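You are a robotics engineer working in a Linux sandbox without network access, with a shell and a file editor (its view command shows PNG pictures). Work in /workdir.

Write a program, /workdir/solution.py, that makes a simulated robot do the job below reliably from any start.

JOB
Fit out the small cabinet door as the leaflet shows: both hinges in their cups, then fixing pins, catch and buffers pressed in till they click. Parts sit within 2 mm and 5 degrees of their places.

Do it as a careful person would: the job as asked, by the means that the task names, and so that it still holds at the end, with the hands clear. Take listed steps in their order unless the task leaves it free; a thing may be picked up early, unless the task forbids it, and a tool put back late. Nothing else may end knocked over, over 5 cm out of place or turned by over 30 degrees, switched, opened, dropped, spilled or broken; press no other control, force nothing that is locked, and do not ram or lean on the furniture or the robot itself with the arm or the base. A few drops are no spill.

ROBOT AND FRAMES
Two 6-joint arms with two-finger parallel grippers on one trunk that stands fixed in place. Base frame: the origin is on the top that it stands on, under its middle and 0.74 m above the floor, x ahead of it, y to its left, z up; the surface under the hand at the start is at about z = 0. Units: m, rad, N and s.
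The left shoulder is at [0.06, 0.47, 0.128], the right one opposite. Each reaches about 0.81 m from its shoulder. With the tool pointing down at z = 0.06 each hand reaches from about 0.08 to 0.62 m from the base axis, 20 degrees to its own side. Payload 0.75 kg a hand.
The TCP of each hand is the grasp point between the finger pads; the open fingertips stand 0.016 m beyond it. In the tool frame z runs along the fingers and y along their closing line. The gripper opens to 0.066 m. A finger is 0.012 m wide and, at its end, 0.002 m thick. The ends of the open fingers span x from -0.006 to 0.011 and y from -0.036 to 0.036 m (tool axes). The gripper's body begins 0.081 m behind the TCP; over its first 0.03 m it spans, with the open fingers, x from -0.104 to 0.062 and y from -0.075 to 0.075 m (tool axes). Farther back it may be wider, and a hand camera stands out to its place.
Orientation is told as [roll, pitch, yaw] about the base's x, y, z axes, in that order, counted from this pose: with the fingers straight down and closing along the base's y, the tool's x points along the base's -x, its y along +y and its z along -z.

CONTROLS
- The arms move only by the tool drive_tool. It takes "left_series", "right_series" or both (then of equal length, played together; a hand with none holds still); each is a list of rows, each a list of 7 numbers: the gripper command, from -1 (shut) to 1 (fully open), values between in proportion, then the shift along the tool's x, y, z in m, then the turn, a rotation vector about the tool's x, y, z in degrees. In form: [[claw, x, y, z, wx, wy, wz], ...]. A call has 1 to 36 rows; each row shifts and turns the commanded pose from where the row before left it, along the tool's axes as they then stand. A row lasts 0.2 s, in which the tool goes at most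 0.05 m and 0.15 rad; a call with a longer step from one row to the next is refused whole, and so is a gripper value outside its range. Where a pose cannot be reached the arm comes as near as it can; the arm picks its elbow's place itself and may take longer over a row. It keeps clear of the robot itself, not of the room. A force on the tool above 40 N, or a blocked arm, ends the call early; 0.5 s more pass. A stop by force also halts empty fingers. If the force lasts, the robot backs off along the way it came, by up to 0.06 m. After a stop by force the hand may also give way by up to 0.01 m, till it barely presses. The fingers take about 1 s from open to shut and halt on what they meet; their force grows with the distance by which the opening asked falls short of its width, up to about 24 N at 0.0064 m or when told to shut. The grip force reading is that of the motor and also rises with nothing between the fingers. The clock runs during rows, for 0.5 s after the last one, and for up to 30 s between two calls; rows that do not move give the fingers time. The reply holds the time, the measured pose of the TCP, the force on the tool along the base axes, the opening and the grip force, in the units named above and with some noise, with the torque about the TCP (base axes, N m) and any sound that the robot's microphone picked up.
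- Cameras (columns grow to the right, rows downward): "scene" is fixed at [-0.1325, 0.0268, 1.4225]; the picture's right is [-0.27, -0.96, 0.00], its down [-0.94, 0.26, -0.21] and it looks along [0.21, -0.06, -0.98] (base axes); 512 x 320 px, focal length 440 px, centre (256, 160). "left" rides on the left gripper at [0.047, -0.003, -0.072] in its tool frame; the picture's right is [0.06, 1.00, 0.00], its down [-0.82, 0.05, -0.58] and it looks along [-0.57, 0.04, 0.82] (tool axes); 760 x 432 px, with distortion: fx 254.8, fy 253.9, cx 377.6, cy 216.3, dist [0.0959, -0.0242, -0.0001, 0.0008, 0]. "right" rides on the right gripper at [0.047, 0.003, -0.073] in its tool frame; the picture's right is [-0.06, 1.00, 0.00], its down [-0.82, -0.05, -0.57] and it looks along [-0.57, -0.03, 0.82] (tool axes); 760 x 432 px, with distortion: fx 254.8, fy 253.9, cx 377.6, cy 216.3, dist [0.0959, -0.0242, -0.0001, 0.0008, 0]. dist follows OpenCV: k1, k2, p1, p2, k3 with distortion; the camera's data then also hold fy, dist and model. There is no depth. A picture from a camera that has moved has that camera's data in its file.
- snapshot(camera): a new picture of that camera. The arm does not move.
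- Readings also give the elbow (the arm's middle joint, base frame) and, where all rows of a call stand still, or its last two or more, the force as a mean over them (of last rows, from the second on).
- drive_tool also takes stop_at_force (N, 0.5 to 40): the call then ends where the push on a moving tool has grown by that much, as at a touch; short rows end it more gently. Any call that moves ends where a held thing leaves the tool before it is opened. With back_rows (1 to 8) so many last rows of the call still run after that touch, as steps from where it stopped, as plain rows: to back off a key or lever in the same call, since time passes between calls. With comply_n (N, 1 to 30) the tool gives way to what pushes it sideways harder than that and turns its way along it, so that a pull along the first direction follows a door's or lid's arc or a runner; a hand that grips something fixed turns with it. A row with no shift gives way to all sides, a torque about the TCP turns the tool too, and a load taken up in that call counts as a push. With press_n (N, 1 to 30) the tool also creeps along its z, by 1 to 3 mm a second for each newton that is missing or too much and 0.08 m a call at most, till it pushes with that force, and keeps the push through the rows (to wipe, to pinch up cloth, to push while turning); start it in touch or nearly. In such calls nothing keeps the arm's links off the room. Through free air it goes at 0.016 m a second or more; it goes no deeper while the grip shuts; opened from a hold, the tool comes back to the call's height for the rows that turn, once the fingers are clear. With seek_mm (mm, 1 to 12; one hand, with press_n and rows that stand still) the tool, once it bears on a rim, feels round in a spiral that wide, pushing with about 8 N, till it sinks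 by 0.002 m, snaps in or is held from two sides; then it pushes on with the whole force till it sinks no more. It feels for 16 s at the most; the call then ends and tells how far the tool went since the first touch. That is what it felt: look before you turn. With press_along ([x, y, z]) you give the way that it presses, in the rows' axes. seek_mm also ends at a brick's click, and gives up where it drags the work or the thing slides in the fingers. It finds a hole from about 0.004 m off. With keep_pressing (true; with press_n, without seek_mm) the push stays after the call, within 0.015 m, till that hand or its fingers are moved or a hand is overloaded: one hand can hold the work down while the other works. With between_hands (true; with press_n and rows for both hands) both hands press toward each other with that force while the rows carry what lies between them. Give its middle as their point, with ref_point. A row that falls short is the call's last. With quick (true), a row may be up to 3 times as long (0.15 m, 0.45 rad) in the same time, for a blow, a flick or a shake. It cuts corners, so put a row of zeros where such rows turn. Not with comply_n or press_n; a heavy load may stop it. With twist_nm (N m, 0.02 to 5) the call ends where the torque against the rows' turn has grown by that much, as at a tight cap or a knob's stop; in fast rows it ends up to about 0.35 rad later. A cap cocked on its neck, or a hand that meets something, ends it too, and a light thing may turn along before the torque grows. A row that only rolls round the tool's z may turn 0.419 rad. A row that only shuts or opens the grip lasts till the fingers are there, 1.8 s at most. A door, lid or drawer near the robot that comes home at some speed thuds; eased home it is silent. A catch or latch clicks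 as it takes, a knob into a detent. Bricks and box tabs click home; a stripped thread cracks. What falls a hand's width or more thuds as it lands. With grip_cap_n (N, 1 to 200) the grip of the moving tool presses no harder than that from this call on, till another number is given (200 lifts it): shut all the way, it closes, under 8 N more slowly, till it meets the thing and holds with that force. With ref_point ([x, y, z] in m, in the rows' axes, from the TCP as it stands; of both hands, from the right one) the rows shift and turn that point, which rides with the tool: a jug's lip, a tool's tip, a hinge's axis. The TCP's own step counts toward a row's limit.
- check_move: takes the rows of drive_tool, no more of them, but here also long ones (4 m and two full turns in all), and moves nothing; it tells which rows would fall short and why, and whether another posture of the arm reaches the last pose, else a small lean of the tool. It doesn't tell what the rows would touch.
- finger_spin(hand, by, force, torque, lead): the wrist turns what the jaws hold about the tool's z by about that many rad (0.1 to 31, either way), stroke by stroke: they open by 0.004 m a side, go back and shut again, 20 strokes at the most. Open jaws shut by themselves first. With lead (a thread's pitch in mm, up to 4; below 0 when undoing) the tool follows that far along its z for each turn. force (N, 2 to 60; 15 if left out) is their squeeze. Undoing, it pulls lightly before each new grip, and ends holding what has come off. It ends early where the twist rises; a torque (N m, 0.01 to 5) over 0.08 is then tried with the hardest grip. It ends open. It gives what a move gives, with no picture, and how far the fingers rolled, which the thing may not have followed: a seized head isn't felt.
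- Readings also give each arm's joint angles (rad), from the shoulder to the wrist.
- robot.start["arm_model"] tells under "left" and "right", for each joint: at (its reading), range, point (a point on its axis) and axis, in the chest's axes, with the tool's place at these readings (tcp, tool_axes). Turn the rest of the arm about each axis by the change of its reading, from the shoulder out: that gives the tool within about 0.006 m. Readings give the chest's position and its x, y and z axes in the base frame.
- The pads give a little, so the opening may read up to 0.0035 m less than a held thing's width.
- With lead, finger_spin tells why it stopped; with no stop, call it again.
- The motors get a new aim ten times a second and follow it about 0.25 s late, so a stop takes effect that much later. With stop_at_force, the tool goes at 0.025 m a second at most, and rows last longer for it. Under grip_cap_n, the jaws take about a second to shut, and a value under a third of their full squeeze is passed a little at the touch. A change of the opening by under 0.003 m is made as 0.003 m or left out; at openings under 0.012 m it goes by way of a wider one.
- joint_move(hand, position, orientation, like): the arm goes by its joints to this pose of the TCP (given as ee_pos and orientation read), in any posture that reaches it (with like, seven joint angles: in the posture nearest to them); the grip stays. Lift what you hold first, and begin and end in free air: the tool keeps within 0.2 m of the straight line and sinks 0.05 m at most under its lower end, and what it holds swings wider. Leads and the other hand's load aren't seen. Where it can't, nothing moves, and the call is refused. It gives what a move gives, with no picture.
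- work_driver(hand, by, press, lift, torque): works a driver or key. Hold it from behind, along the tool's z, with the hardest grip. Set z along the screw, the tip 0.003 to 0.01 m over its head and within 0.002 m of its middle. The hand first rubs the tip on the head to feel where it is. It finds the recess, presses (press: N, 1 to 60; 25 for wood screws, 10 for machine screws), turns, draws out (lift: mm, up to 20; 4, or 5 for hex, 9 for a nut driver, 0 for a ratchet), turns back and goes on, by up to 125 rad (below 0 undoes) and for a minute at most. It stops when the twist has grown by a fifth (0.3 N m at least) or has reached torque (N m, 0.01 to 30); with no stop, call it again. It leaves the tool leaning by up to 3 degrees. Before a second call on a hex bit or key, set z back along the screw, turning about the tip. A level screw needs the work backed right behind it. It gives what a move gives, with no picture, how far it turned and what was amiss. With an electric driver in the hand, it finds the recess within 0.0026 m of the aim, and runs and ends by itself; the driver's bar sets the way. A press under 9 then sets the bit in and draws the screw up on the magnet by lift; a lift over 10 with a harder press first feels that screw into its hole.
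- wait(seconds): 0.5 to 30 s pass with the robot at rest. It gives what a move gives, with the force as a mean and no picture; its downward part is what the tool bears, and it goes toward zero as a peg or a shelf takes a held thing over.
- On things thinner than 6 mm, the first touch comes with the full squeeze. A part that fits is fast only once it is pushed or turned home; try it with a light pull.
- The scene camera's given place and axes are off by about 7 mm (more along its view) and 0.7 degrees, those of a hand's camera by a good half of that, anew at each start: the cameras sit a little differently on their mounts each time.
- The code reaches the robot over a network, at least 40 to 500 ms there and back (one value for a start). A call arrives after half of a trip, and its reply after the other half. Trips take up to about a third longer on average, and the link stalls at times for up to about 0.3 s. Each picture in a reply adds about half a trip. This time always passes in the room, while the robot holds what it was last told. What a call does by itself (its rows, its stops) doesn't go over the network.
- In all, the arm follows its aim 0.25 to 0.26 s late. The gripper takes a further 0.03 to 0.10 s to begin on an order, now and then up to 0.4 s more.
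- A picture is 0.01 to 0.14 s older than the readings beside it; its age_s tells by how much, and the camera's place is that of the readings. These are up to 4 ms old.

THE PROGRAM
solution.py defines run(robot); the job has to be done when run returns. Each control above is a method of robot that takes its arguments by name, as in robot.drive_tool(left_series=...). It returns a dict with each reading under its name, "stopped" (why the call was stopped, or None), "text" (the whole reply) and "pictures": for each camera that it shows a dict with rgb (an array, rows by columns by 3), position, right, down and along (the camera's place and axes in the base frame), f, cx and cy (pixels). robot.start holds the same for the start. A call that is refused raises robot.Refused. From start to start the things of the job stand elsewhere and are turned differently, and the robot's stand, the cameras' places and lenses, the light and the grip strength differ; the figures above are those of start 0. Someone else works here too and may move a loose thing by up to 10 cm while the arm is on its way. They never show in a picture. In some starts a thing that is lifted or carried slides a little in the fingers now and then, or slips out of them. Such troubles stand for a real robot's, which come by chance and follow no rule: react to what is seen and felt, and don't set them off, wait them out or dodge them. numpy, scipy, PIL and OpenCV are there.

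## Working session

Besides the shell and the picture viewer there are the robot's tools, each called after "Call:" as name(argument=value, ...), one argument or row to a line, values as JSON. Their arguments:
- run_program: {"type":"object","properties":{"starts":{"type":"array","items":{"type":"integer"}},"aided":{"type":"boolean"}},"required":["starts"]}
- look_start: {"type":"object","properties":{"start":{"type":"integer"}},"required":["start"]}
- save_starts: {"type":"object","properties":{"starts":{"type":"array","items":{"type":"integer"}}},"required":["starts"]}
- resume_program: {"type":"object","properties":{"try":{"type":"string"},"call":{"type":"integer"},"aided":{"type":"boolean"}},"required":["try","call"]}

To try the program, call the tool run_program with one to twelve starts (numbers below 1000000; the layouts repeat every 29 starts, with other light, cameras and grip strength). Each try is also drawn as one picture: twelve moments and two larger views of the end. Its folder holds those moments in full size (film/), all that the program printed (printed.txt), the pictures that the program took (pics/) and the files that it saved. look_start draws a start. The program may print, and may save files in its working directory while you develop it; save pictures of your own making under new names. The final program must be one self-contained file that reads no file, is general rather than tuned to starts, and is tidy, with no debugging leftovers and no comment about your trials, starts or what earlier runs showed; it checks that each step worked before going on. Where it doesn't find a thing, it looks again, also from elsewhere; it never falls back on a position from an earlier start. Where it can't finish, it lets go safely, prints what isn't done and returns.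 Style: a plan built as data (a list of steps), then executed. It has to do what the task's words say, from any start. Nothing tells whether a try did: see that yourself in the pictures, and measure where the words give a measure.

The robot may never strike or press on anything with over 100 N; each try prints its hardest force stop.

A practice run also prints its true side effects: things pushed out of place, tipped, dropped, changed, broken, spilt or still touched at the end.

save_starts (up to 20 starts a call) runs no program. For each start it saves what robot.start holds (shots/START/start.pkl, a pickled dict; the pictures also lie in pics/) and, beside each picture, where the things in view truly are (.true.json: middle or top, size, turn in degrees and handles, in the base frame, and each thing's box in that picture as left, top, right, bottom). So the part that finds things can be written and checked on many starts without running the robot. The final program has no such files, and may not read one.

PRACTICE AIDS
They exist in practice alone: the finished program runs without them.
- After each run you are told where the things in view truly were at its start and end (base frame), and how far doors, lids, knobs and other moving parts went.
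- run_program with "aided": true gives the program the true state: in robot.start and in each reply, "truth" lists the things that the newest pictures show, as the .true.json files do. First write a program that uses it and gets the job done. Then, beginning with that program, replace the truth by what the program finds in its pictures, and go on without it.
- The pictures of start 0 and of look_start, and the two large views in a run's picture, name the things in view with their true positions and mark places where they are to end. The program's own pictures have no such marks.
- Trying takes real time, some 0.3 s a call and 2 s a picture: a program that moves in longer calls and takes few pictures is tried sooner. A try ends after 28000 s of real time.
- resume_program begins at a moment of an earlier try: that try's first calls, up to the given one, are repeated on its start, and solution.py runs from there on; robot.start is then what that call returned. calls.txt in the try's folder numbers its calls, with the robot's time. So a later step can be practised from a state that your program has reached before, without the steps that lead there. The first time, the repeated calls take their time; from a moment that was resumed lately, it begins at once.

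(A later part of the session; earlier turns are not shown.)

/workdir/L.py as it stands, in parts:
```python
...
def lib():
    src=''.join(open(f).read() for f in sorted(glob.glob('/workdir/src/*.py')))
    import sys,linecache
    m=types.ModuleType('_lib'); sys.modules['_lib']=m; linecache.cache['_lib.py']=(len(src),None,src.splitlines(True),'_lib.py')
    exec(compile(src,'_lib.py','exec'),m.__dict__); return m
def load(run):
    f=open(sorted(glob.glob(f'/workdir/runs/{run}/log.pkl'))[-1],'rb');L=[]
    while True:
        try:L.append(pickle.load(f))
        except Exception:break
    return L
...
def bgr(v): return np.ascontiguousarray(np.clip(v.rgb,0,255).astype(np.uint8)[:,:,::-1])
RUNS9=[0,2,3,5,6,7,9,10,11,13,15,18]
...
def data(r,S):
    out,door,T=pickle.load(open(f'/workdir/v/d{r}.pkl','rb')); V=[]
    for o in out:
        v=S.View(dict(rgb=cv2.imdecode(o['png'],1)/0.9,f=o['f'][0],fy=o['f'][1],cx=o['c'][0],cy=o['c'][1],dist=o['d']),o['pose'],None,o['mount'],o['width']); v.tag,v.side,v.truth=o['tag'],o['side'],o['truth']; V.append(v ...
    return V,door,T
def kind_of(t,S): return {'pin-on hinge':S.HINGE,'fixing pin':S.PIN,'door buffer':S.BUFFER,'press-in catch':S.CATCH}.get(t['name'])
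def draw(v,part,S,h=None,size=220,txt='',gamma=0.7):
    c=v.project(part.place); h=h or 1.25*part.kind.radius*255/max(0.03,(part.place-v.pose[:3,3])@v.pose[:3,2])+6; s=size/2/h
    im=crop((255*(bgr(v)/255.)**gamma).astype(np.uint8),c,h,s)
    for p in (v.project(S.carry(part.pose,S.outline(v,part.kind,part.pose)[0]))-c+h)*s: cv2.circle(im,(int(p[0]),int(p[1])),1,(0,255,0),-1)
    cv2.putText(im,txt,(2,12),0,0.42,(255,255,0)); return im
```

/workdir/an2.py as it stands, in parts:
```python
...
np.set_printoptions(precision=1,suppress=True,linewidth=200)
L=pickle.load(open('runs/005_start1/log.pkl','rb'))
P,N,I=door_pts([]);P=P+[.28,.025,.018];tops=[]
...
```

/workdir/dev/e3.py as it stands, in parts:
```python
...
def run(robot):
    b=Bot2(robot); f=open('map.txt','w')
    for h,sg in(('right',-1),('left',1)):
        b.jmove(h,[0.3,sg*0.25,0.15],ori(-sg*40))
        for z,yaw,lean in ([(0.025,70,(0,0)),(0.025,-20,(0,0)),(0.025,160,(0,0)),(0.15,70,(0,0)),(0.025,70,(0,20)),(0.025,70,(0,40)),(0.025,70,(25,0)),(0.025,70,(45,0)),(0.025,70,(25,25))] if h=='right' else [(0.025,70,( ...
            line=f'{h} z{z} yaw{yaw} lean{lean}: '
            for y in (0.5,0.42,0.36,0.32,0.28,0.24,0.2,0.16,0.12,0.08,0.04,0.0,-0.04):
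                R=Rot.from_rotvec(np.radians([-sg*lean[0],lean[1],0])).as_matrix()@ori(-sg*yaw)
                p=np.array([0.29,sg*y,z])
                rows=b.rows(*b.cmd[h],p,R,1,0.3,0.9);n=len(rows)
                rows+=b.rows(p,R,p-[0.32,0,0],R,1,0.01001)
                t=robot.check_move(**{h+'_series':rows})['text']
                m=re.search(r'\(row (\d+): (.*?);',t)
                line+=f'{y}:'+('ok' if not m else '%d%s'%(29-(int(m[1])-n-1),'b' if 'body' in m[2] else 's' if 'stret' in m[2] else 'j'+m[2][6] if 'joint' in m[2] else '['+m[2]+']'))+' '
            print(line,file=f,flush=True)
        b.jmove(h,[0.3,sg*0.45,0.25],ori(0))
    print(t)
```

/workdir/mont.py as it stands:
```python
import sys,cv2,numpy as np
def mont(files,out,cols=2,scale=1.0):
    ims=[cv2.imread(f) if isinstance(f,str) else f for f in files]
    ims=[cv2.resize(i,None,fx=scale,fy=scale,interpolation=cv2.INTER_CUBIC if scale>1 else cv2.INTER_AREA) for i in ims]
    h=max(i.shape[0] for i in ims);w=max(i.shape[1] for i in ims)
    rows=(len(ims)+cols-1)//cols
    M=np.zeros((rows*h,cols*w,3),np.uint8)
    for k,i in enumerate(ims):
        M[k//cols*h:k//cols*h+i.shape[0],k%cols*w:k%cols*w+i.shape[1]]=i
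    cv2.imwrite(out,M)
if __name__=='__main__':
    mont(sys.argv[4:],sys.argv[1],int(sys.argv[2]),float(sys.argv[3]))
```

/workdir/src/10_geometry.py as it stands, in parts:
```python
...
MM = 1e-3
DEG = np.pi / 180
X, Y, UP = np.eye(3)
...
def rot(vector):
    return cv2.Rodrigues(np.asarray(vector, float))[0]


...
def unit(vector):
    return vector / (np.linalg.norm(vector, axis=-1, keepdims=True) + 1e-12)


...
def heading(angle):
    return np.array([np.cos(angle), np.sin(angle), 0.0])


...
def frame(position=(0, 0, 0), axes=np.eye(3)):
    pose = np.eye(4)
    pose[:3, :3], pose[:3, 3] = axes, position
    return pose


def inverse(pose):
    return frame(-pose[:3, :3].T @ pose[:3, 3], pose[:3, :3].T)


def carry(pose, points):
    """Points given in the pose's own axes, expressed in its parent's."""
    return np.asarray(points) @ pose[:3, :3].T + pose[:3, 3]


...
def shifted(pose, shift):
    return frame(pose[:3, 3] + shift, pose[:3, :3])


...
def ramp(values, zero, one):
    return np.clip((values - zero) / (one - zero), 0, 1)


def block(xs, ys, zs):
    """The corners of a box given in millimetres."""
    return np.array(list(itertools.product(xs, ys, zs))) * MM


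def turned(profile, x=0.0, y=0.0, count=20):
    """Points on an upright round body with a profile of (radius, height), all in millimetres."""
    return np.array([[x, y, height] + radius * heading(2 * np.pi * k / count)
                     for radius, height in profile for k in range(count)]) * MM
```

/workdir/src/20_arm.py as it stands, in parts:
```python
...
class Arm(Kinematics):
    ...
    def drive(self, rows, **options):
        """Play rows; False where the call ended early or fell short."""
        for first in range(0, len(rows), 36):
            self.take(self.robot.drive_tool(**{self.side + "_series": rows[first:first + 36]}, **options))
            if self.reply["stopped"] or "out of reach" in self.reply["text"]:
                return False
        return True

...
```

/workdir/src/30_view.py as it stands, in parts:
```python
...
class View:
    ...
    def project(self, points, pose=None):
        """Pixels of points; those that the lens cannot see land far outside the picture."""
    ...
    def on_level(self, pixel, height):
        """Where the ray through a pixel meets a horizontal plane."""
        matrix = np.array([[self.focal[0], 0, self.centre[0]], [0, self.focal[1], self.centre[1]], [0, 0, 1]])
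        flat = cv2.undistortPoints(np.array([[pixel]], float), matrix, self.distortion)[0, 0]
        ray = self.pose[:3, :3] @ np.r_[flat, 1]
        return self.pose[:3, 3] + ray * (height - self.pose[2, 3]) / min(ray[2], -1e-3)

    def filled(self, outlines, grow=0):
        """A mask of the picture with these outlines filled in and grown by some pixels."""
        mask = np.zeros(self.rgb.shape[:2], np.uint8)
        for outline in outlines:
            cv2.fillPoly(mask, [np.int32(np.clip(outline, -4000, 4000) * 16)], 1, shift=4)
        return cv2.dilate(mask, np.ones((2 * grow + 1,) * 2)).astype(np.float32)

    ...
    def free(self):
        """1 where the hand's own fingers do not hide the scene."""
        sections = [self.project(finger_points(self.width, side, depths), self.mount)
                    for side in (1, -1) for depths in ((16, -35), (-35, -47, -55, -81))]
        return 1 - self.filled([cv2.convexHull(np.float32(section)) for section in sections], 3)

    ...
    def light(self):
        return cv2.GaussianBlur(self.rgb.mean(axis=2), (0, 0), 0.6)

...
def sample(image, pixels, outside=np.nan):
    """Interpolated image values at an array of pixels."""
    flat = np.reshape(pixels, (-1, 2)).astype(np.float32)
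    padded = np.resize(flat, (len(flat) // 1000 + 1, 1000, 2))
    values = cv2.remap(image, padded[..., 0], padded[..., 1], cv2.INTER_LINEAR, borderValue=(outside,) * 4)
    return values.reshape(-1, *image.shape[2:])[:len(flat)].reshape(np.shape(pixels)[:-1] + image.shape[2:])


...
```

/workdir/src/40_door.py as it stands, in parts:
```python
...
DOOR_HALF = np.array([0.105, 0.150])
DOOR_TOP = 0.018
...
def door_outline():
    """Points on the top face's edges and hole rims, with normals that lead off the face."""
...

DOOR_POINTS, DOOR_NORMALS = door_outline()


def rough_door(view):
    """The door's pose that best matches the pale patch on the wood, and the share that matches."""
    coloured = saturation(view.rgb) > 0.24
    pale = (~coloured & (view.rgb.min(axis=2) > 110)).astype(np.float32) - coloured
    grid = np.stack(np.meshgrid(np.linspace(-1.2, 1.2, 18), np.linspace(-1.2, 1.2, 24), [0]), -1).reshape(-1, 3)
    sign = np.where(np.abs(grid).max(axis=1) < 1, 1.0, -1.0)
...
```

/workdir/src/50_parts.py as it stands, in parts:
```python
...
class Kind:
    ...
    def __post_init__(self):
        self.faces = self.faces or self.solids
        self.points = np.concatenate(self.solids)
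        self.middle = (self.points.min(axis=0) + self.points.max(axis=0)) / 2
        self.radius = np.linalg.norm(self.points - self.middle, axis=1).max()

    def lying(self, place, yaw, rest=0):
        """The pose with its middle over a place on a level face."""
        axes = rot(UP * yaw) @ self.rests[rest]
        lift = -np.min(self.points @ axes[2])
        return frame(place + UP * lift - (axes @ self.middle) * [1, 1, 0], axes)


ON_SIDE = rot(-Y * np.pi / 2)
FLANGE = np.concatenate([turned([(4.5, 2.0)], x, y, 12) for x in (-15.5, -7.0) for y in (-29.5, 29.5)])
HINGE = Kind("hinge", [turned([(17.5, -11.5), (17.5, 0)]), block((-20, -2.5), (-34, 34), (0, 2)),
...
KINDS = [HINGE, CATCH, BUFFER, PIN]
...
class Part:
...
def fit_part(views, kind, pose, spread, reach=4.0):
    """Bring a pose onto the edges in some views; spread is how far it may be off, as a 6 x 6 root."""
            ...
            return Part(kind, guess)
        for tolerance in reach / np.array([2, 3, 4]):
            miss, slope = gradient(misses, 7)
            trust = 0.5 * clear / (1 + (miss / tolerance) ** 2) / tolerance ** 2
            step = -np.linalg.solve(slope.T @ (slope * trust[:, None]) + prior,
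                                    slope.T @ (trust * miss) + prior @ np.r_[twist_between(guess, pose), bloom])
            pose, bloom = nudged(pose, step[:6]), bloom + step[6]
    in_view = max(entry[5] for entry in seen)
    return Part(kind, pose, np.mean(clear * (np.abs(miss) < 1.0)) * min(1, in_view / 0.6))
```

```bash
cd /workdir && python3 - <<'E'
s=open('src/50_parts.py').read()
a=s.index("FLANGE = "); b=s.index("KINDS = ")
s=s[:a]+'''FLANGE = np.concatenate([turned([(4.3, 0), (4.3, 2)], x, y, 12) for x in (-15.8, -6.4) for y in (-30.3, 30.3)])
HINGE = Kind("hinge", [turned([(17.5, -11.5), (17.5, 0)]), FLANGE, block((3.6, 55.4), (-8.1, 8.1), (4, 18.8))],
             [np.eye(3), rot(Y * 24 * DEG)], faces=[block((3.6, 55.4), (-8.1, 8.1), [18.8]), FLANGE],
             marks=[turned([(3.6, 2)], -11, y) for y in (26, -26)] + [turned([(3.9, 18.8)], x) for x in (27.5, 45.4)])
PIN = Kind("pin", [turned([(6, 0), (6, 9), (5.3, 10)]), turned([(3, 0), (3, -9.5), (1.1, -12.6)])],
           [ON_SIDE], tone=(0, 0.42))
BUFFER = Kind("buffer", [turned([(7.5, 0), (7.5, 8.6), (4, 10.5)]), turned([(4, 0), (4, -7), (2.5, -9)])],
              [ON_SIDE], tone=(0.36, 9))
CATCH = Kind("catch", [block((-8, 8), (-23, 23), (0, 12.4))]
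             + [turned([(2.5, 0), (2.5, -7), (0.8, -10)], 0, y) for y in (16, -16)], [ON_SIDE], red=True)
'''+s[b:]
s+='''

def leeway(shift, rise, tilt, turn):
    """How far a pose may be off: sideways and up in mm, in tilt and turn in degrees."""
    return np.diag([shift * MM, shift * MM, rise * MM, tilt * DEG, tilt * DEG, turn * DEG])


def silhouette(view, kind, pose):
    return [cv2.convexHull(np.float32(view.project(carry(pose, face)))) for face in kind.faces]


def likeness(view, kind, on_door):
    """For each pixel, from 0 to 1, how much it looks like this kind of part and not like what lies under it."""
    if kind.red:
        return ramp(view.redness, 0.04, 0.10) * view.free
    white = cv2.morphologyEx(view.light, cv2.MORPH_CLOSE, np.ones((61, 61)))
    stands_out = ramp(view.light / (white + 1), 0.93, 0.78)
    if kind is HINGE:
        rough = cv2.morphologyEx(view.light, cv2.MORPH_GRADIENT, np.ones((3, 3))) / (white + 1)
        stands_out = cv2.morphologyEx(ramp(rough, 0.04, 0.08) * on_door * view.free, cv2.MORPH_CLOSE, np.ones((15, 15)))
    grey = ramp(view.warmth, 0.32, 0.16) * ramp(view.redness, -0.14, -0.08)
    return (grey * np.where(on_door, stands_out, 1) * view.free).astype(np.float32)


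def edge_field(light):
    """The edges' directions as doubled angles, so that their sign does not count."""
    slope = (cv2.Sobel(light, -1, 1, 0) + 1j * cv2.Sobel(light, -1, 0, 1)) / 8
    doubled = (slope / (np.abs(slope) + 1e-6)) ** 2 * ramp(np.abs(slope) / (light + 15), 0.01, 0.04)
    return cv2.GaussianBlur(np.dstack([doubled.real, doubled.imag]).astype(np.float32), (0, 0), 1.5)


def match_blob(view, kind, features, box, level):
    """The lying poses that best explain the patch in a box of the picture, each with its score."""
    centre = box[:2] + box[2:] / 2
    found = []
    for rest, yaw in itertools.product(range(len(kind.rests)), np.arange(0, 360, 10 if kind is HINGE else 15) * DEG):
        pose = kind.lying(UP * level, yaw, rest)
        height = carry(pose, np.concatenate(kind.faces).mean(axis=0))[2]
        start = view.on_level(centre, height)
        pose = shifted(pose, start * [1, 1, 0])
        shapes = silhouette(view, kind, pose)
        corners = np.concatenate(shapes)[:, 0]
        low = np.floor(corners.min(axis=0)) - 5
        size = np.int32(corners.max(axis=0) - low + 6)
        if size.max() > 360:
            continue
        inside = np.zeros(size[::-1], np.float32)
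        for shape in shapes:
            cv2.fillPoly(inside, [np.int32((shape - low) * 16)], 1, shift=4)
        around = cv2.dilate(inside, np.ones((7, 7))) - inside
        edges = edge_field(100 * inside + 50)
        template = np.dstack([inside / inside.sum() - 0.7 * around / around.sum(), 0.6 * edges / np.sum(edges ** 2)])
        play = np.int32(np.abs(box[2:] - size + 10) / 2 + 0.12 * size + 2)
        window = cv2.warpAffine(features, np.c_[np.eye(2), play - low], tuple(size + 2 * play), flags=cv2.INTER_NEAREST)
        _, score, _, shift = cv2.minMaxLoc(cv2.matchTemplate(window, template, cv2.TM_CCORR))
        found.append((score, shifted(pose, view.on_level(centre + shift - play, height) - start)))
    return sorted(found, key=lambda entry: -entry[0])


def tone(view, part):
    """How light a part looks, with the door's white as 1."""
    shapes = silhouette(view, part.kind, part.pose)
    inside = view.filled(shapes) * view.free > 0
    around = (view.filled(shapes, 14) - view.filled(shapes, 6)) * view.free > 0
    if not inside.any() or not around.any():
        return 0.0
    ground = view.light * np.where(view.warmth > 0.2, np.where(view.redness < -0.05, 1.4, 2.2), 1)
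    return np.median(view.light[inside]) / (np.percentile(ground[around], 65) + 1)


def find_parts(view, door, wanted, kinds=KINDS):
    """The parts that lie loose in a view, at places for which wanted(place) holds."""
    on_door = view.filled([view.project(carry(door, DOOR_RIM))], 2)
    edges = edge_field(view.light) * view.free[..., None]
    found = []
    for kind in kinds:
        like = likeness(view, kind, on_door)
        joined = cv2.morphologyEx(np.uint8(like > 0.5), cv2.MORPH_CLOSE, np.ones((9, 9) if kind is HINGE else (3, 3)))
        for *box, area in cv2.connectedComponentsWithStats(joined)[2][1:]:
            box = np.array(box, float)
            centre = box[:2] + box[2:] / 2
            level = DOOR_TOP if over_door(door, view.on_level(centre, DOOR_TOP + 0.008)) else 0.0
            place = view.on_level(centre, level + 0.008)
            usual = sum(map(cv2.contourArea, silhouette(view, kind, kind.lying(place - UP * 0.008, 0))))
            if area < 25 or not 0.3 < area / (usual + 1) < 4 or not wanted(place):
                continue
            for _ in range(1 + int(area / usual / 1.5)):
                tried = []
                for score, pose in match_blob(view, kind, np.dstack([like, edges]), box, level)[:3]:
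                    if score > 0.45:
                        part = fit_part([view], kind, pose, leeway(4, 1, 4, 10), 5 if kind is HINGE else 3)
                        tried.append(Part(kind, part.pose, part.match * min(1, score / 0.8)))
                part = max(tried, key=lambda part: part.match, default=None)
                if part is None or part.match < 0.4:
                    break
                like = like * (1 - view.filled(silhouette(view, kind, part.pose), 1))
                part.tone = tone(view, part)
                found.append(part)
    return found
'''
open('src/50_parts.py','w').write(s)
s=open('src/40_door.py').read()
s=s.replace('''DOOR_POINTS, DOOR_NORMALS = door_outline()
''','''DOOR_POINTS, DOOR_NORMALS = door_outline()
DOOR_RIM = np.concatenate([np.linspace(a, b, 20) for a, b in itertools.pairwise(
    np.array([(1, 1, 0), (-1, 1, 0), (-1, -1, 0), (1, -1, 0), (1, 1, 0)]) * np.r_[DOOR_HALF, 0])])


def over_door(door, place, margin=0.0):
    return bool(np.all(np.abs(carry(inverse(door), place)[:2]) < DOOR_HALF + margin))
''')
open('src/40_door.py','w').write(s)
E
cat > an11.py <<'E'
from L import *
import pickle,time,sys
S=lib()
rows=[]; ims=[]
for r in RUNS9[int(sys.argv[1])::2]:
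    V,door,T=data(r,S); lf=[t for t in T if t['name']=='cabinet door leaflet'][0]; LF=S.inverse(S.frame(lf['centre'],S.rot(S.UP*lf['yaw']*S.DEG)))
    for k,v in enumerate(V):
        def wanted(p):
            q=S.carry(LF,p); return -0.02<p[0]<0.6 and abs(p[1])<0.57 and not(abs(q[0])<0.23 and q[1]>-0.1) and np.hypot(*p[:2])>0.06 and np.linalg.norm(p-v.pose[:3,3])<0.42
        t0=time.time(); F=S.find_parts(v,door,wanted); dt=time.time()-t0
        for p in F:
            t=min(T,key=lambda t:np.linalg.norm(t['centre']-p.place)+(0.02 if kind_of(t,S) is not p.kind else 0)); d=np.linalg.norm(t['centre']-p.place)
            rows.append(dict(r=r,k=k,tag=v.tag,kind=p.kind.name,true=(kind_of(t,S).name if kind_of(t,S) and d<(0.04 if 'hinge' in t['name'] else 0.015) else None),c=tuple(t['centre']),d=d,match=p.match,tone=p.tone,dt=dt,dist=np.linalg.norm(p.place-v.pose[:3,3]),im=draw(v,p,S,size=160,txt=f"{r} {p.kind.name[:3]} {p.match:.2f} {p.tone:.2f} {d*1000:.0f}")))
        V[k]=None
pickle.dump(rows,open(f'v/rows{sys.argv[1]}.pkl','wb'))
E
cat > an12.py <<'E'
from L import *
S=lib()
R=pickle.load(open('v/rows0.pkl','rb'))+pickle.load(open('v/rows1.pkl','rb'))
print('dt',np.percentile([x['dt'] for x in R],[50,90,100]))
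import collections
G=collections.defaultdict(list)
for x in R: G[x['kind'],str(x['true'])].append(x)
for k,g in sorted(G.items()): print(k,len(g),'match',np.percentile([x['match'] for x in g],[0,10,50,90,100]),'tone',np.percentile([x['tone'] for x in g],[0,5,50,95,100]),'d',np.percentile([x['d']*1000 for x in g],[50,90,100]))
for r in RUNS9:
    T=pickle.load(open(f'v/d{r}.pkl','rb'))[2]
    for t in T:
        K=kind_of(t,S)
        if K:
            g=[x for x in R if x['r']==r and x['c']==tuple(t['centre']) and x['kind']==K.name==x['true']]
            if not any(x['tag']=='survey' for x in g) or not any(x['tag']=='close' and x['dist']<0.2 for x in g): print(r,K.name,t['centre'],[(x['tag'][0],round(x['match'],2)) for x in g])
bad=[x for x in R if x['true'] is None]; bad2=[x for x in R if x['true']==x['kind'] and x['d']>0.006]
mont([x['im'] for x in sorted(bad,key=lambda x:-x['match'])[:36]+bad2[:24]],'v/a.png',12)
E
time (python3 an11.py 0 & python3 an11.py 1; wait); python3 an12.py
```

```text
dt [1.21 2.21 3.66]
('buffer', 'None') 159 match [0.4  0.42 0.53 0.69 1.  ] tone [0.19 0.22 0.46 1.06 1.37] d [117.39 163.17 186.72]
('buffer', 'buffer') 141 match [0.47 0.79 0.94 1.   1.  ] tone [0.25 0.36 0.54 0.74 0.82] d [1.68 3.26 5.77]
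('buffer', 'catch') 3 match [0.44 0.44 0.44 0.63 0.67] tone [0.16 0.17 0.24 1.12 1.22] d [10.05 12.39 12.98]
('buffer', 'hinge') 24 match [0.42 0.43 0.53 0.72 1.  ] tone [0.31 0.39 0.73 1.34 1.69] d [33.86 38.93 39.5 ]
('buffer', 'pin') 227 match [0.44 0.57 0.7  0.81 1.  ] tone [0.15 0.19 0.25 0.31 0.34] d [ 2.98  4.54 11.46]
('catch', 'None') 2 match [0.41 0.42 0.45 0.49 0.5 ] tone [0.19 0.21 0.35 0.49 0.5 ] d [ 84.32 138.79 152.41]
('catch', 'catch') 61 match [0.4  0.73 0.88 0.95 1.  ] tone [0.16 0.25 0.45 0.6  0.93] d [ 2.08  6.07 11.39]
('hinge', 'None') 14 match [0.4  0.41 0.47 0.55 0.6 ] tone [0.26 0.27 0.78 0.94 0.97] d [135.11 172.7  174.33]
('hinge', 'hinge') 103 match [0.45 0.71 0.86 0.93 0.99] tone [0.42 0.48 0.77 1.09 1.23] d [1.52 3.22 7.16]
('pin', 'None') 253 match [0.4  0.43 0.51 0.66 0.95] tone [0.16 0.21 0.32 0.95 1.48] d [123.96 167.16 176.92]
('pin', 'buffer') 123 match [0.4  0.43 0.52 0.76 0.95] tone [0.22 0.28 0.48 0.7  0.91] d [ 3.97  5.77 11.13]
('pin', 'catch') 4 match [0.45 0.46 0.49 0.5  0.51] tone [0.24 0.25 0.33 0.39 0.39] d [13.83 14.77 14.77]
('pin', 'hinge') 9 match [0.42 0.42 0.5  0.59 0.63] tone [0.45 0.48 0.67 1.19 1.42] d [33.32 37.88 39.52]
('pin', 'pin') 235 match [0.41 0.78 0.95 1.   1.  ] tone [0.14 0.18 0.23 0.3  0.35] d [ 1.07  2.59 10.94]
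5 buffer [0.385, -0.293, 0.008] [('s', np.float32(0.93)), ('s', np.float32(0.74)), ('s', np.float32(1.0)), ('s', np.float32(0.9)), ('c', np.float32(0.91))]
5 pin [0.104, -0.33, 0.006] [('c', np.float32(0.96))]
5 buffer [0.369, -0.341, 0.008] []
5 buffer [0.36, -0.355, 0.008] [('c', np.float32(0.97)), ('c', np.float32(0.79)), ('c', np.float32(0.89))]
7 hinge [0.149, 0.344, 0.015] [('s', np.float64(0.57)), ('s', np.float32(0.81))]
7 buffer [0.154, -0.379, 0.008] [('c', np.float32(1.0)), ('c', np.float32(0.95))]
9 pin [0.066, -0.159, 0.006] [('s', np.float32(1.0)), ('s', np.float32(1.0))]
9 pin [0.12, -0.366, 0.006] [('c', np.float32(0.92)), ('c', np.float32(0.83))]
10 pin [0.403, -0.353, 0.006] []
10 pin [0.438, -0.395, 0.006] [('c', np.float32(0.89))]
13 pin [0.113, -0.359, 0.006] [('c', np.float32(0.92))]
15 buffer [0.192, -0.009, 0.008] [('s', np.float32(1.0)), ('s', np.float32(1.0)), ('s', np.float32(0.96)), ('s', np.float32(0.85)), ('s', np.float32(0.96)), ('s', np.float32(0.96)), ('s', np.float32(0.95)), ('s', np.float32(0.94))]
real	2m20.852s
user	4m30.929s
sys	0m0.366s
```

View /workdir/v/a.png

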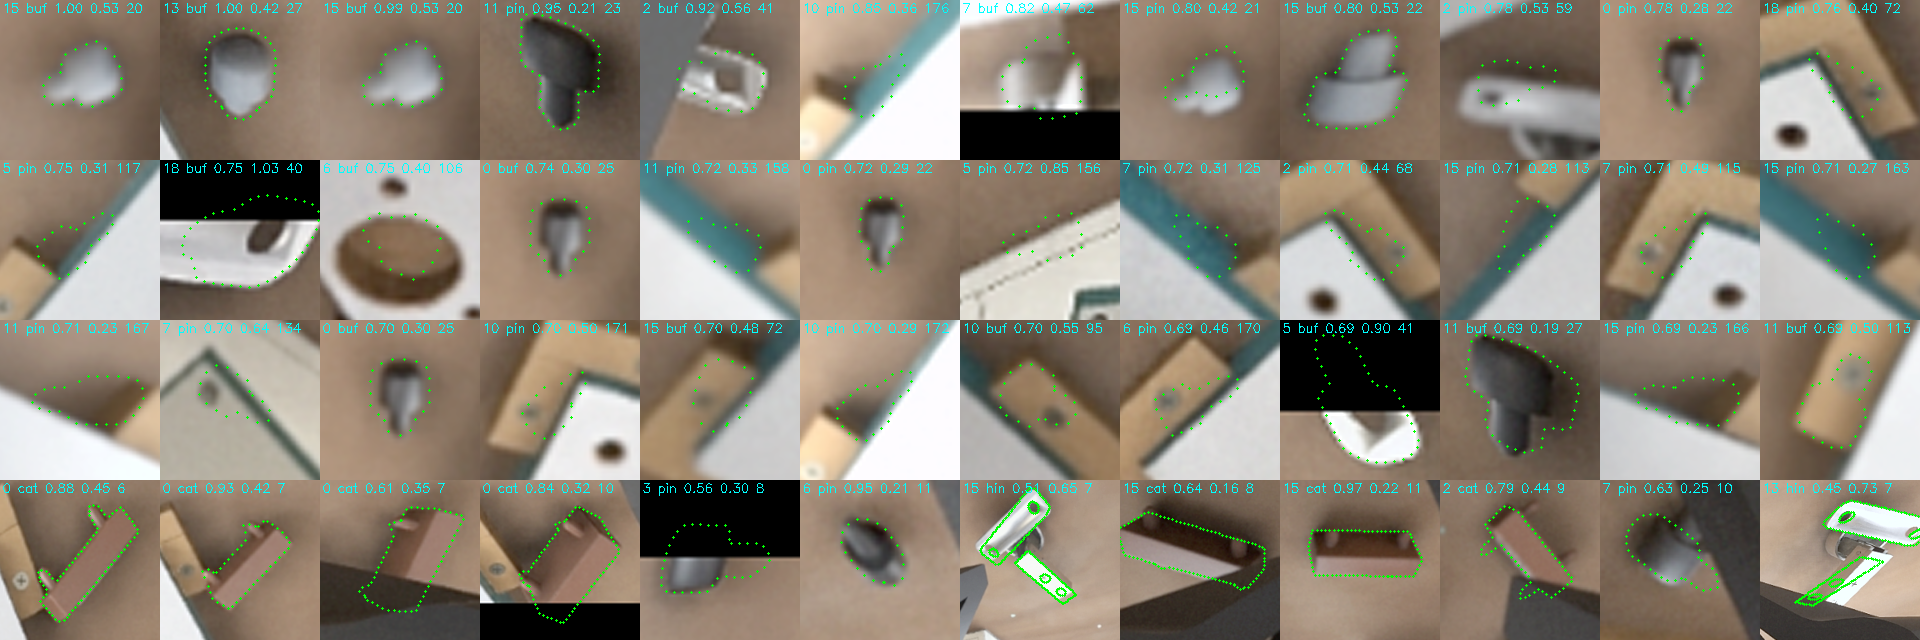

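```bash
cd /workdir && python3 - <<'E'
s=open('src/50_parts.py').read()
a=s.index("def tone(view, part)")
s=s[:a]+'''def resemblance(view, part, like):
    """How well the pixels within a part's outline suit it, from 0 to 1."""
    shapes = silhouette(view, part.kind, part.pose)
    inside = view.filled(shapes) * view.free > 0
    around = (view.filled(shapes, 14) - view.filled(shapes, 6)) * view.free > 0
    if not inside.any() or not around.any():
        return 0.0
    white = view.light * np.where(view.warmth > 0.2, np.where(view.redness < -0.05, 1.4, 2.2), 1)
    tone = np.median(view.light[inside]) / (np.percentile(white[around], 65) + 1)
    darkest, lightest = part.kind.tone
    return (ramp(like[inside].mean(), 0.3, 0.7)
            * ramp(tone, darkest - 0.15, darkest) * ramp(tone, lightest + 0.15, lightest))


def distinct(parts):
    """Of parts that take up the same room, only the best matched one; a hinge hides its fragments."""
    kept = []
    for part in sorted(parts, key=lambda part: -part.match - 0.3 * (part.kind is HINGE)):
        if all(np.linalg.norm((part.place - other.place)[:2]) > 0.009
               and box_distance(carry(inverse(other.pose), part.place[None]), other.kind.boxes).min() > 0.005
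               for other in kept):
            kept.append(part)
    return kept


def find_parts(view, door, wanted, kinds=KINDS):
    """The parts that lie loose in a view, at places for which wanted(place) holds."""
    on_door = view.filled([view.project(carry(door, DOOR_RIM))], 2)
    edges = edge_field(view.light) * view.free[..., None]
    found = []
    for kind in kinds:
        like = likeness(view, kind, on_door)
        joined = cv2.morphologyEx(np.uint8(like > 0.6), cv2.MORPH_CLOSE, np.ones((9, 9) if kind is HINGE else (1, 1)))
        joined = cv2.morphologyEx(joined, cv2.MORPH_OPEN, np.ones((4, 4)))
        for *box, area in cv2.connectedComponentsWithStats(joined)[2][1:]:
            box = np.array(box, float)
            centre = box[:2] + box[2:] / 2
            level = DOOR_TOP if over_door(door, view.on_level(centre, DOOR_TOP)) else 0.0
            place = view.on_level(centre, level + 0.008)
            usual = sum(map(cv2.contourArea, silhouette(view, kind, kind.lying(place - UP * 0.008, 0))))
            if not 0.2 < area / (usual + 1) < 4 or not wanted(place):
                continue
            for _ in range(1 + int(area / usual / 1.3)):
                tried = [fit_part([view], kind, pose, leeway(4, 1, 4, 10), 5 if kind is HINGE else 3)
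                         for score, pose in match_blob(view, kind, np.dstack([like, edges]), box, level)[:3]
                         if score > 0.45]
                tried = [Part(kind, part.pose, part.match * resemblance(view, part, like)) for part in tried]
                part = max(tried, key=lambda part: part.match, default=None)
                if part is None or part.match < 0.4:
                    break
                like = like * (1 - view.filled(silhouette(view, kind, part.pose), 1))
                found.append(part)
    return distinct(found)
'''
s=s.replace("tone=(0, 0.42)","tone=(0, 0.32)").replace("tone=(0.36, 9)","tone=(0.36, 0.85)")
s=s.replace("min(1, in_view / 0.6))","ramp(in_view, 0.2, 0.8))")
s=s.replace('''        self.middle = (''','''        self.boxes = np.array([[solid.min(axis=0), solid.max(axis=0)] for solid in self.solids])
        self.middle = (''')
open('src/50_parts.py','w').write(s)
s=open('src/10_geometry.py').read()
s+='''

def box_distance(points, boxes):
    """How far each point is from the nearest of some upright boxes, each given by two corners; below 0 inside."""
    beyond = np.maximum(boxes[:, 0] - points[:, None], points[:, None] - boxes[:, 1])
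    return np.min(np.linalg.norm(np.maximum(beyond, 0), axis=2) + np.minimum(beyond.max(axis=2), 0), axis=1)
'''
open('src/10_geometry.py','w').write(s)
E
sed -i 's/p\.tone/0/g' an11.py; sed -i "s/,'tone',np.percentile(\[x\['tone'\] for x in g\],\[0,5,50,95,100\])//; s/round(x\['match'\],2)/round(float(x['match']),2)/" an12.py; time (python3 an11.py 0 & python3 an11.py 1; wait); python3 an12.py
```

```text
dt [0.99 1.83 2.51]
('buffer', 'None') 6 match [0.42 0.45 0.63 0.66 0.69] d [46.44 66.73 75.43]
('buffer', 'buffer') 123 match [0.4  0.82 0.94 1.   1.  ] d [1.68 2.97 5.97]
('buffer', 'hinge') 11 match [0.41 0.42 0.5  0.62 0.72] d [34.23 39.15 39.49]
('catch', 'catch') 57 match [0.44 0.73 0.86 0.95 1.  ] d [ 1.6   4.27 11.39]
('hinge', 'None') 12 match [0.41 0.42 0.47 0.58 0.7 ] d [122.69 162.89 171.33]
('hinge', 'hinge') 99 match [0.42 0.65 0.85 0.92 0.96] d [ 1.52  3.2  33.99]
('pin', 'buffer') 3 match [0.48 0.49 0.56 0.56 0.56] d [4.62 5.11 5.23]
('pin', 'pin') 217 match [0.41 0.61 0.91 1.   1.  ] d [ 1.04  2.52 12.93]
5 buffer [0.385, -0.293, 0.008] [('s', 0.93), ('s', 0.89), ('s', 1.0), ('s', 0.93)]
5 pin [0.104, -0.33, 0.006] [('c', 0.96)]
5 buffer [0.369, -0.341, 0.008] []
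5 buffer [0.36, -0.355, 0.008] [('c', 0.97), ('c', 0.76), ('c', 0.89)]
7 buffer [0.154, -0.379, 0.008] [('c', 1.0), ('c', 0.92)]
9 pin [0.066, -0.159, 0.006] [('s', 1.0), ('s', 1.0)]
9 pin [0.12, -0.366, 0.006] [('c', 0.9), ('c', 0.86)]
10 pin [0.403, -0.353, 0.006] []
10 pin [0.438, -0.395, 0.006] [('c', 0.52)]
13 pin [0.113, -0.359, 0.006] [('c', 0.94)]
15 buffer [0.192, -0.009, 0.008] [('s', 1.0), ('s', 0.68), ('s', 0.96), ('s', 0.96), ('s', 0.94)]
real	2m2.656s
user	3m52.917s
sys	0m0.431s
```

View /workdir/v/a.png

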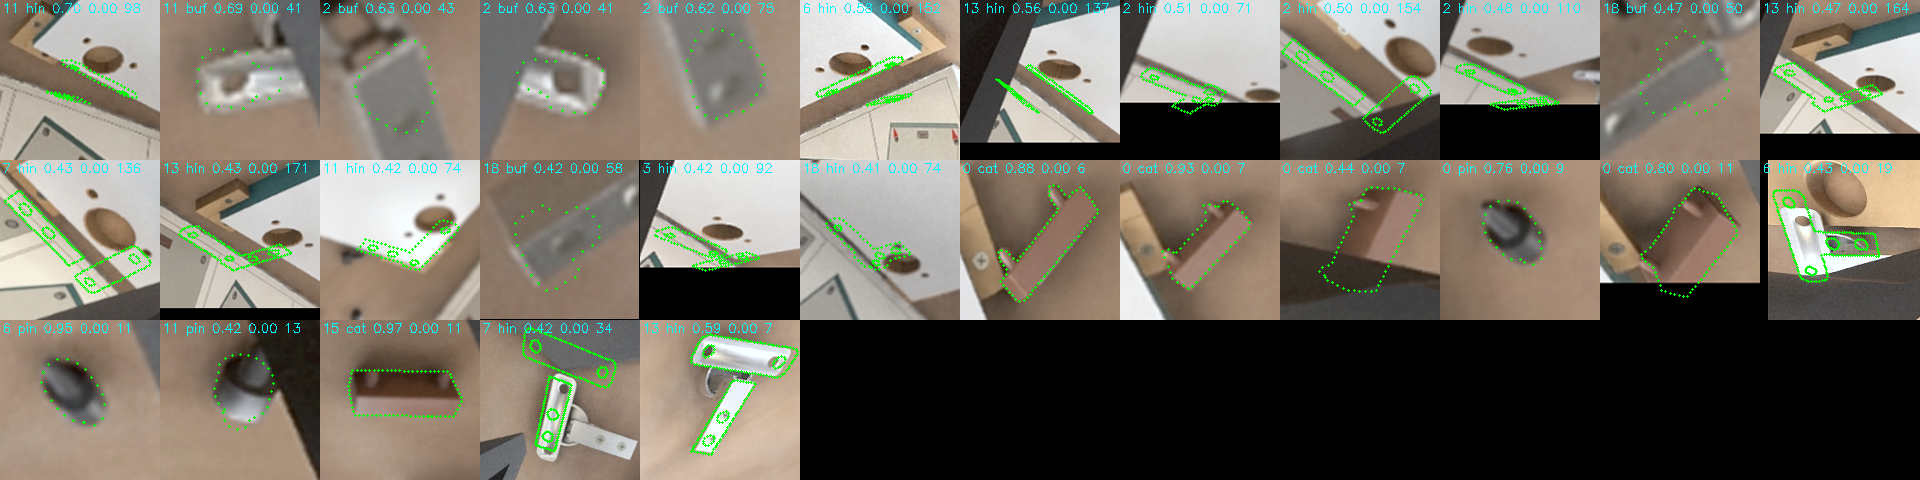

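```bash
cd /workdir && cat > an10.py <<'E'
from L import *
S=lib()
V,door,T=data(0,S)
C=[v for v in V if v.tag=='close' and v.side=='right']; Sv=[v for v in V if v.tag=='survey' and v.side=='right']
ims=[]
def ring(im,v,c,r,z,col):
    P=v.project(np.array([[c[0],c[1],z]+r*S.heading(a) for a in np.linspace(0,6.28,90)]))
    for p in P: cv2.circle(im,(int(p[0]),int(p[1])),1,col,-1)
for v in (C[2],C[4],Sv[0],C[1]):
    im=(255*(bgr(v)/255.)**0.55).astype(np.uint8)
    ring(im,v,(0.06,-0.47),0.07,0,(0,0,255)); ring(im,v,(0.06,-0.47),0.07,0.02,(0,255,0)); ring(im,v,(0.06,-0.47),0.05,0.02,(255,0,0)); ring(im,v,(0,0),0.05,0,(0,0,255)); ring(im,v,(0,0),0.05,0.03,(0,255,0));ring(im,v,(0,0),0.04,0.1,(255,0,0))
    ims.append(im[:260])
mont(ims,'v/a.png',2,1.2)
for r in (0,10,13):
  V,door,T=data(r,S)
  for name,(x0,x1,y0,y1) in dict(right=(-.15,.05,-.42,-.19),left=(-.15,.0,.19,.45),jig=(-.14,.14,-.185,.185)).items():
    o=[]
    for z in np.arange(0.008,0.026,0.002):
        G=np.stack(np.meshgrid(np.arange(x0,x1,.001),np.arange(y0,y1,.001),[z-0.018],indexing='ij'),-1)[:,:,0]; P=S.carry(door,G); A=[]
        for v in V:
            p=v.project(P); ok=(S.sample(v.free,p,0)>0.99)&(S.unit(v.pose[:3,3]-P)[...,2]>0.6)
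            l=S.sample(cv2.GaussianBlur(v.light,(0,0),1)/cv2.GaussianBlur(v.light,(0,0),5),p,1); A.append(np.where(ok,l,np.nan))
        A=np.array(A); n=np.isfinite(A).sum(0); m=np.nansum(A-1,0)/np.maximum(n,1)
        msk=(n>1)&((abs(G[...,0])>.108)|(abs(G[...,1])>.153)); o.append(np.mean(m[msk]**2)*1e4)
    print(r,name,np.array(o))
E
python3 an10.py
```

```text
0 right [47.88 53.59 61.49 71.85 82.77 87.91 82.46 71.6  61.1 ]
0 left [64.18 68.91 72.71 74.43 72.5  66.6  59.5  52.64 46.17]
0 jig [82.7  93.62 99.5  98.69 98.01 96.79 93.94 85.88 74.44]
10 right [51.81 58.18 66.42 76.79 87.37 92.03 85.49 72.02 58.71]
10 left [66.96 74.65 81.49 85.03 82.86 74.85 64.79 55.61 48.03]
10 jig [138.7  153.99 163.37 165.73 168.69 171.07 167.66 154.23 137.16]
13 right [49.74 57.55 67.38 79.29 89.2  88.38 76.34 62.29 51.09]
13 left [67.63 72.82 77.06 77.85 75.25 70.14 63.05 55.35 48.47]
13 jig [106.19 119.4  125.82 124.41 122.45 119.46 115.05 106.9   95.44]
```

View /workdir/v/a.png

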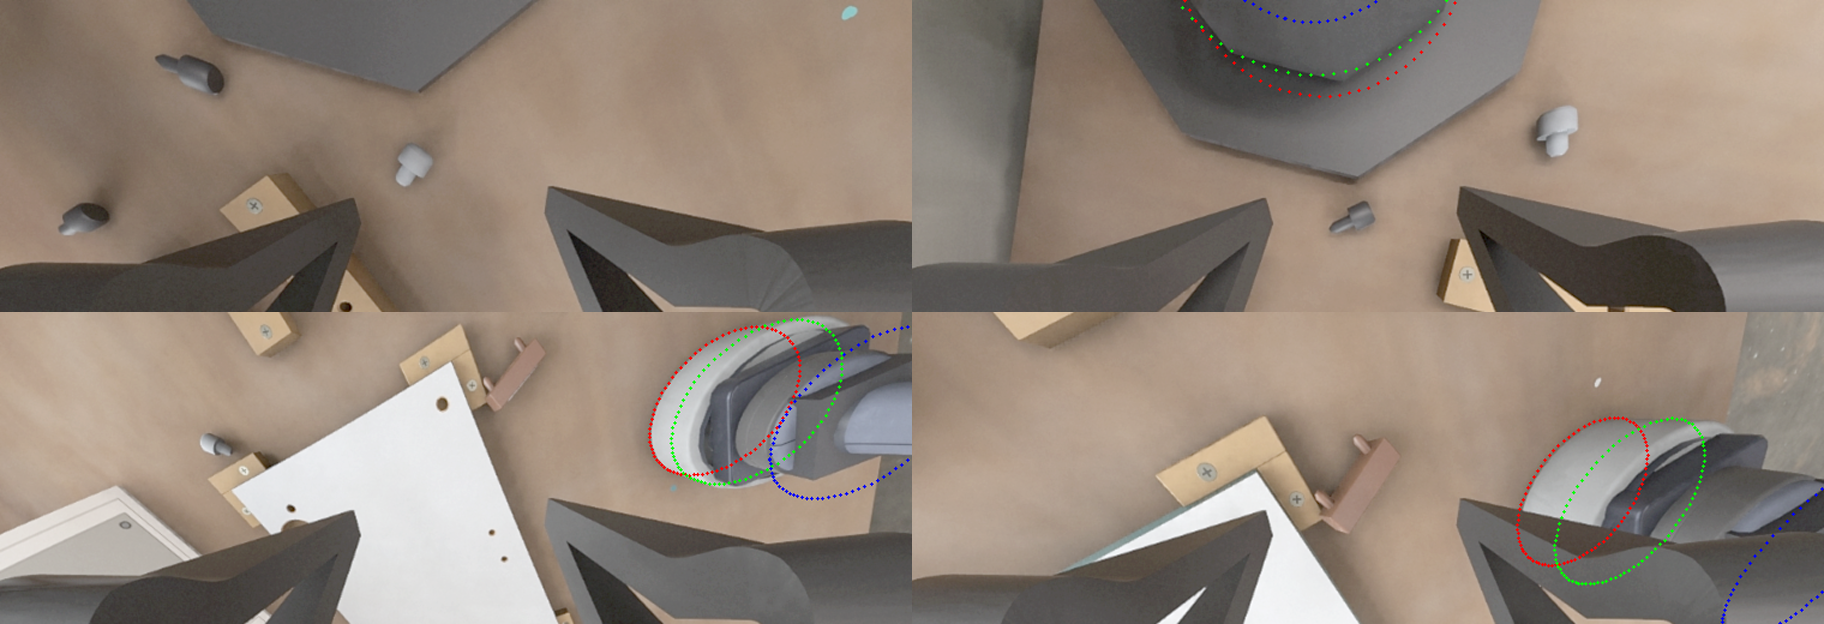

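```bash
cd /workdir && ls runs/011_start10/film runs/011_start10 | head -40; python3 - <<'E'
import cv2,glob
from mont import mont
f=sorted(glob.glob('runs/011_start10/film/*.png')); print([cv2.imread(x).shape for x in f][:14])
mont([f[3],f[7],f[8],f[11]],'v/a.png',2,1.4)
E
```

```text
runs/011_start10:
calls.txt
film
film.png
log.pkl
out.txt
pics
printed.txt
solution.py

runs/011_start10/film:
00_0s.png
01_11s.png
02_32s.png
03_47s.png
04_59s.png
05_82s.png
06_96s.png
07_116s.png
08_135s.png
09_150s.png
10_179s.png
11_198s.png
[(400, 640, 3), (400, 640, 3), (400, 640, 3), (400, 640, 3), (400, 640, 3), (400, 640, 3), (400, 640, 3), (400, 640, 3), (400, 640, 3), (400, 640, 3), (400, 640, 3), (400, 640, 3)]
```

View /workdir/v/a.png

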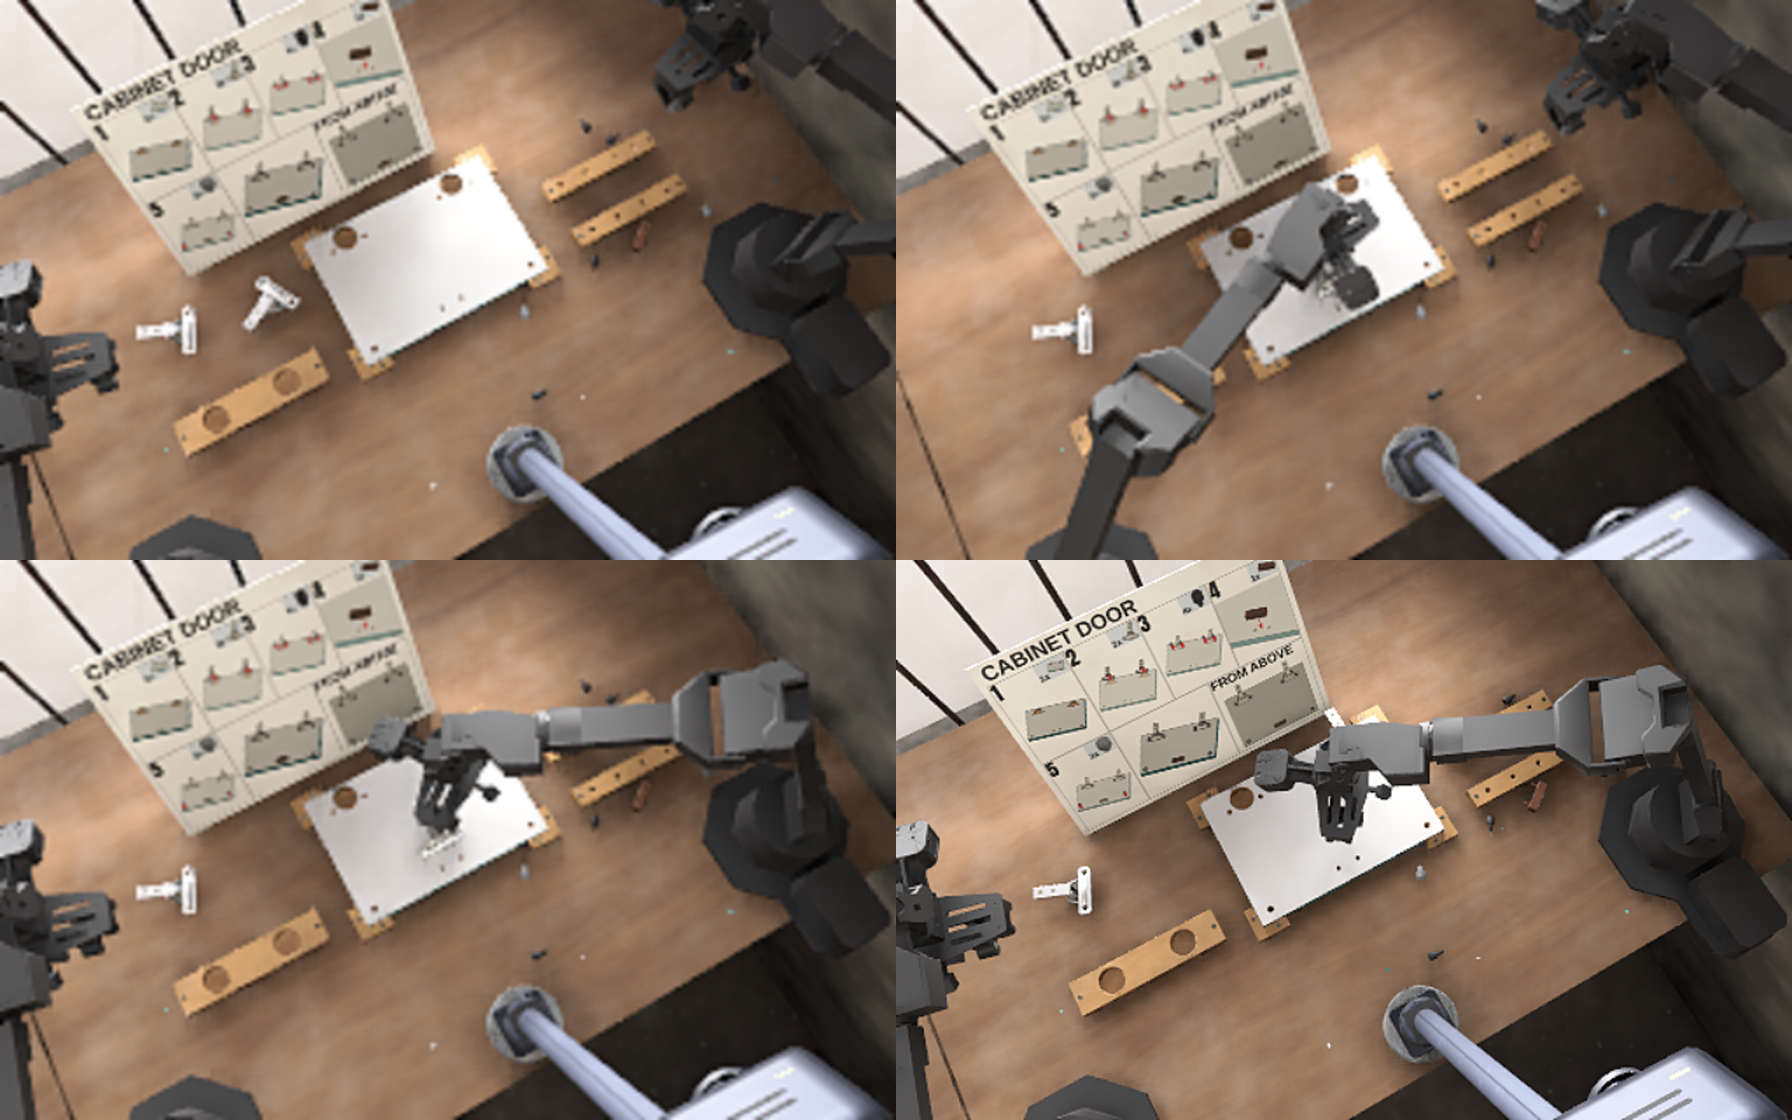

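```bash
cd /workdir
python3 - <<'E'
from L import *
import glob,re
seen=set()
for d in ('002_start1','003_start1','004_start1','005_start1','005_start12','006_start12'):
    try: L=load(d)
    except Exception: continue
    for n,kw,o in L:
        if n=='check_move':
            k=re.sub(r'[\d.\-]+','#',o['text'])[:400]
            if k not in seen and len(seen)<7: seen.add(k); print([a for a in o if a!='truth'][:6],o['text'][:500],'\n')
L=load('011_start10')
for n,kw,o in L:
    if n=='drive_tool': last=o['text']
print(last)
E
```

```text
Traceback (most recent call last):
  File "<stdin>", line 7, in <module>
ValueError: too many values to unpack (expected 3)
```

```bash
cd /workdir && grep -rhi -m3 "row.*short\|would\|reach" runs/00[2-7]_*/printed.txt | cut -c1-420 | sed 's/[0-9]\+/#/g' | sort | uniq -c | sort -rn | head -8; python3 - <<'E'
from L import *
L=load('011_start10')
for n,kw,o in L:
    if n=='drive_tool': last=o['text']
print(last)
E
grep -l check_move dev/*.py; grep -h check_move dev/*.py | cut -c1-300
```

```text
      2 {'stopped': None, 'text': 'right hand would fall short: row #, # (row #: the arm is stretched; short by #.# m and #.# rad; no clear posture reaches the last pose from here)', 'right hand would fall short': 'row #, # (row #: the arm is stretched; short by #.# m and #.# rad; no clear posture reaches the last pose from here)', 'pictures': {}}
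      2 {'stopped': None, 'text': "right hand would fall short: row # (row #: the arm would meet the robot's body; short by #.# m and #.# rad; no clear posture reaches the last pose from here; it does with the tool turned by [-#.#, #.#, #.#] rad about the base axes)", 'right hand would fall short': "row # (row #: the arm would meet the robot's body; short by #.# m and #.# rad; no clear posture reaches the last pose f
      2 {'stopped': None, 'text': "right hand would fall short: row # (row #: the arm would meet the robot's body; short by #.# m and #.# rad; no clear posture reaches the last pose from here; it does with the tool turned by [-#.#, #.#, #.#] rad about the base axes)", 'right hand would fall short': "row # (row #: the arm would meet the robot's body; short by #.# m and #.# rad; no clear posture reaches the last po
      2     raise Trouble(f"the {self.side} arm cannot reach there")
      1 left hand would fall short: row #, #, #, #, #, #, #, #, #, #, #, #, #, # (row #: the arm would meet the robot's body; short by #.# m and #.# rad; no clear posture reaches the last pose from here)
      1 <run_path>.Trouble: the right arm cannot reach there
      1 <run_path>.Trouble: the left arm cannot reach there
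t: 198.0
left_ee_pos: [0.3147, 0.4191, 0.233]
left_orientation: [-0.016, -0.036, -0.227]
left_wrist_force: [0.3, 0.4, 0.7]
left_mean force: [0.67, 0.03, -0.15]
left_ft_torque: [-0.03, 0.0, 0.0]
left_grip_width: 0.036
left_grip_force: 0.0
left_joint angles: [0.183, -0.351, 0.0, 1.915, 0.017, 1.545, -0.045]
left_elbow: [0.013, 0.4792, 0.4299]
right_ee_pos: [0.3087, -0.0547, 0.0759]
right_orientation: [0.007, 0.012, 0.972]
right_wrist_force: [0.2, 0.7, -1.6]
right_mean force: [-0.05, 0.4, -2.25]
right_ft_torque: [0.03, -0.05, 0.02]
right_grip_width: 0.0297
right_grip_force: 0.0
right_joint angles: [1.028, 0.511, 0.0, 1.347, 0.009, 1.297, 0.052]
right_elbow: [0.1629, -0.2998, 0.3609]
right joints allow a turn about the tool's z of: [2.967, -2.967]
chest position: [-0.0001, -0.0, 0.128]
chest axes: [[1.0, 0.0, 0.0], [0.0, 1.0, 0.0], [0.0, 0.0, 1.0]]
dev/e2.py
dev/e3.py
                o=robot.check_move(right_series=b.rows(*b.cmd[h],np.array(tgt),R,1,0.1,1)); print({k:v for k,v in o.items() if k!='truth'})
                t=robot.check_move(**{h+'_series':rows})['text']
```

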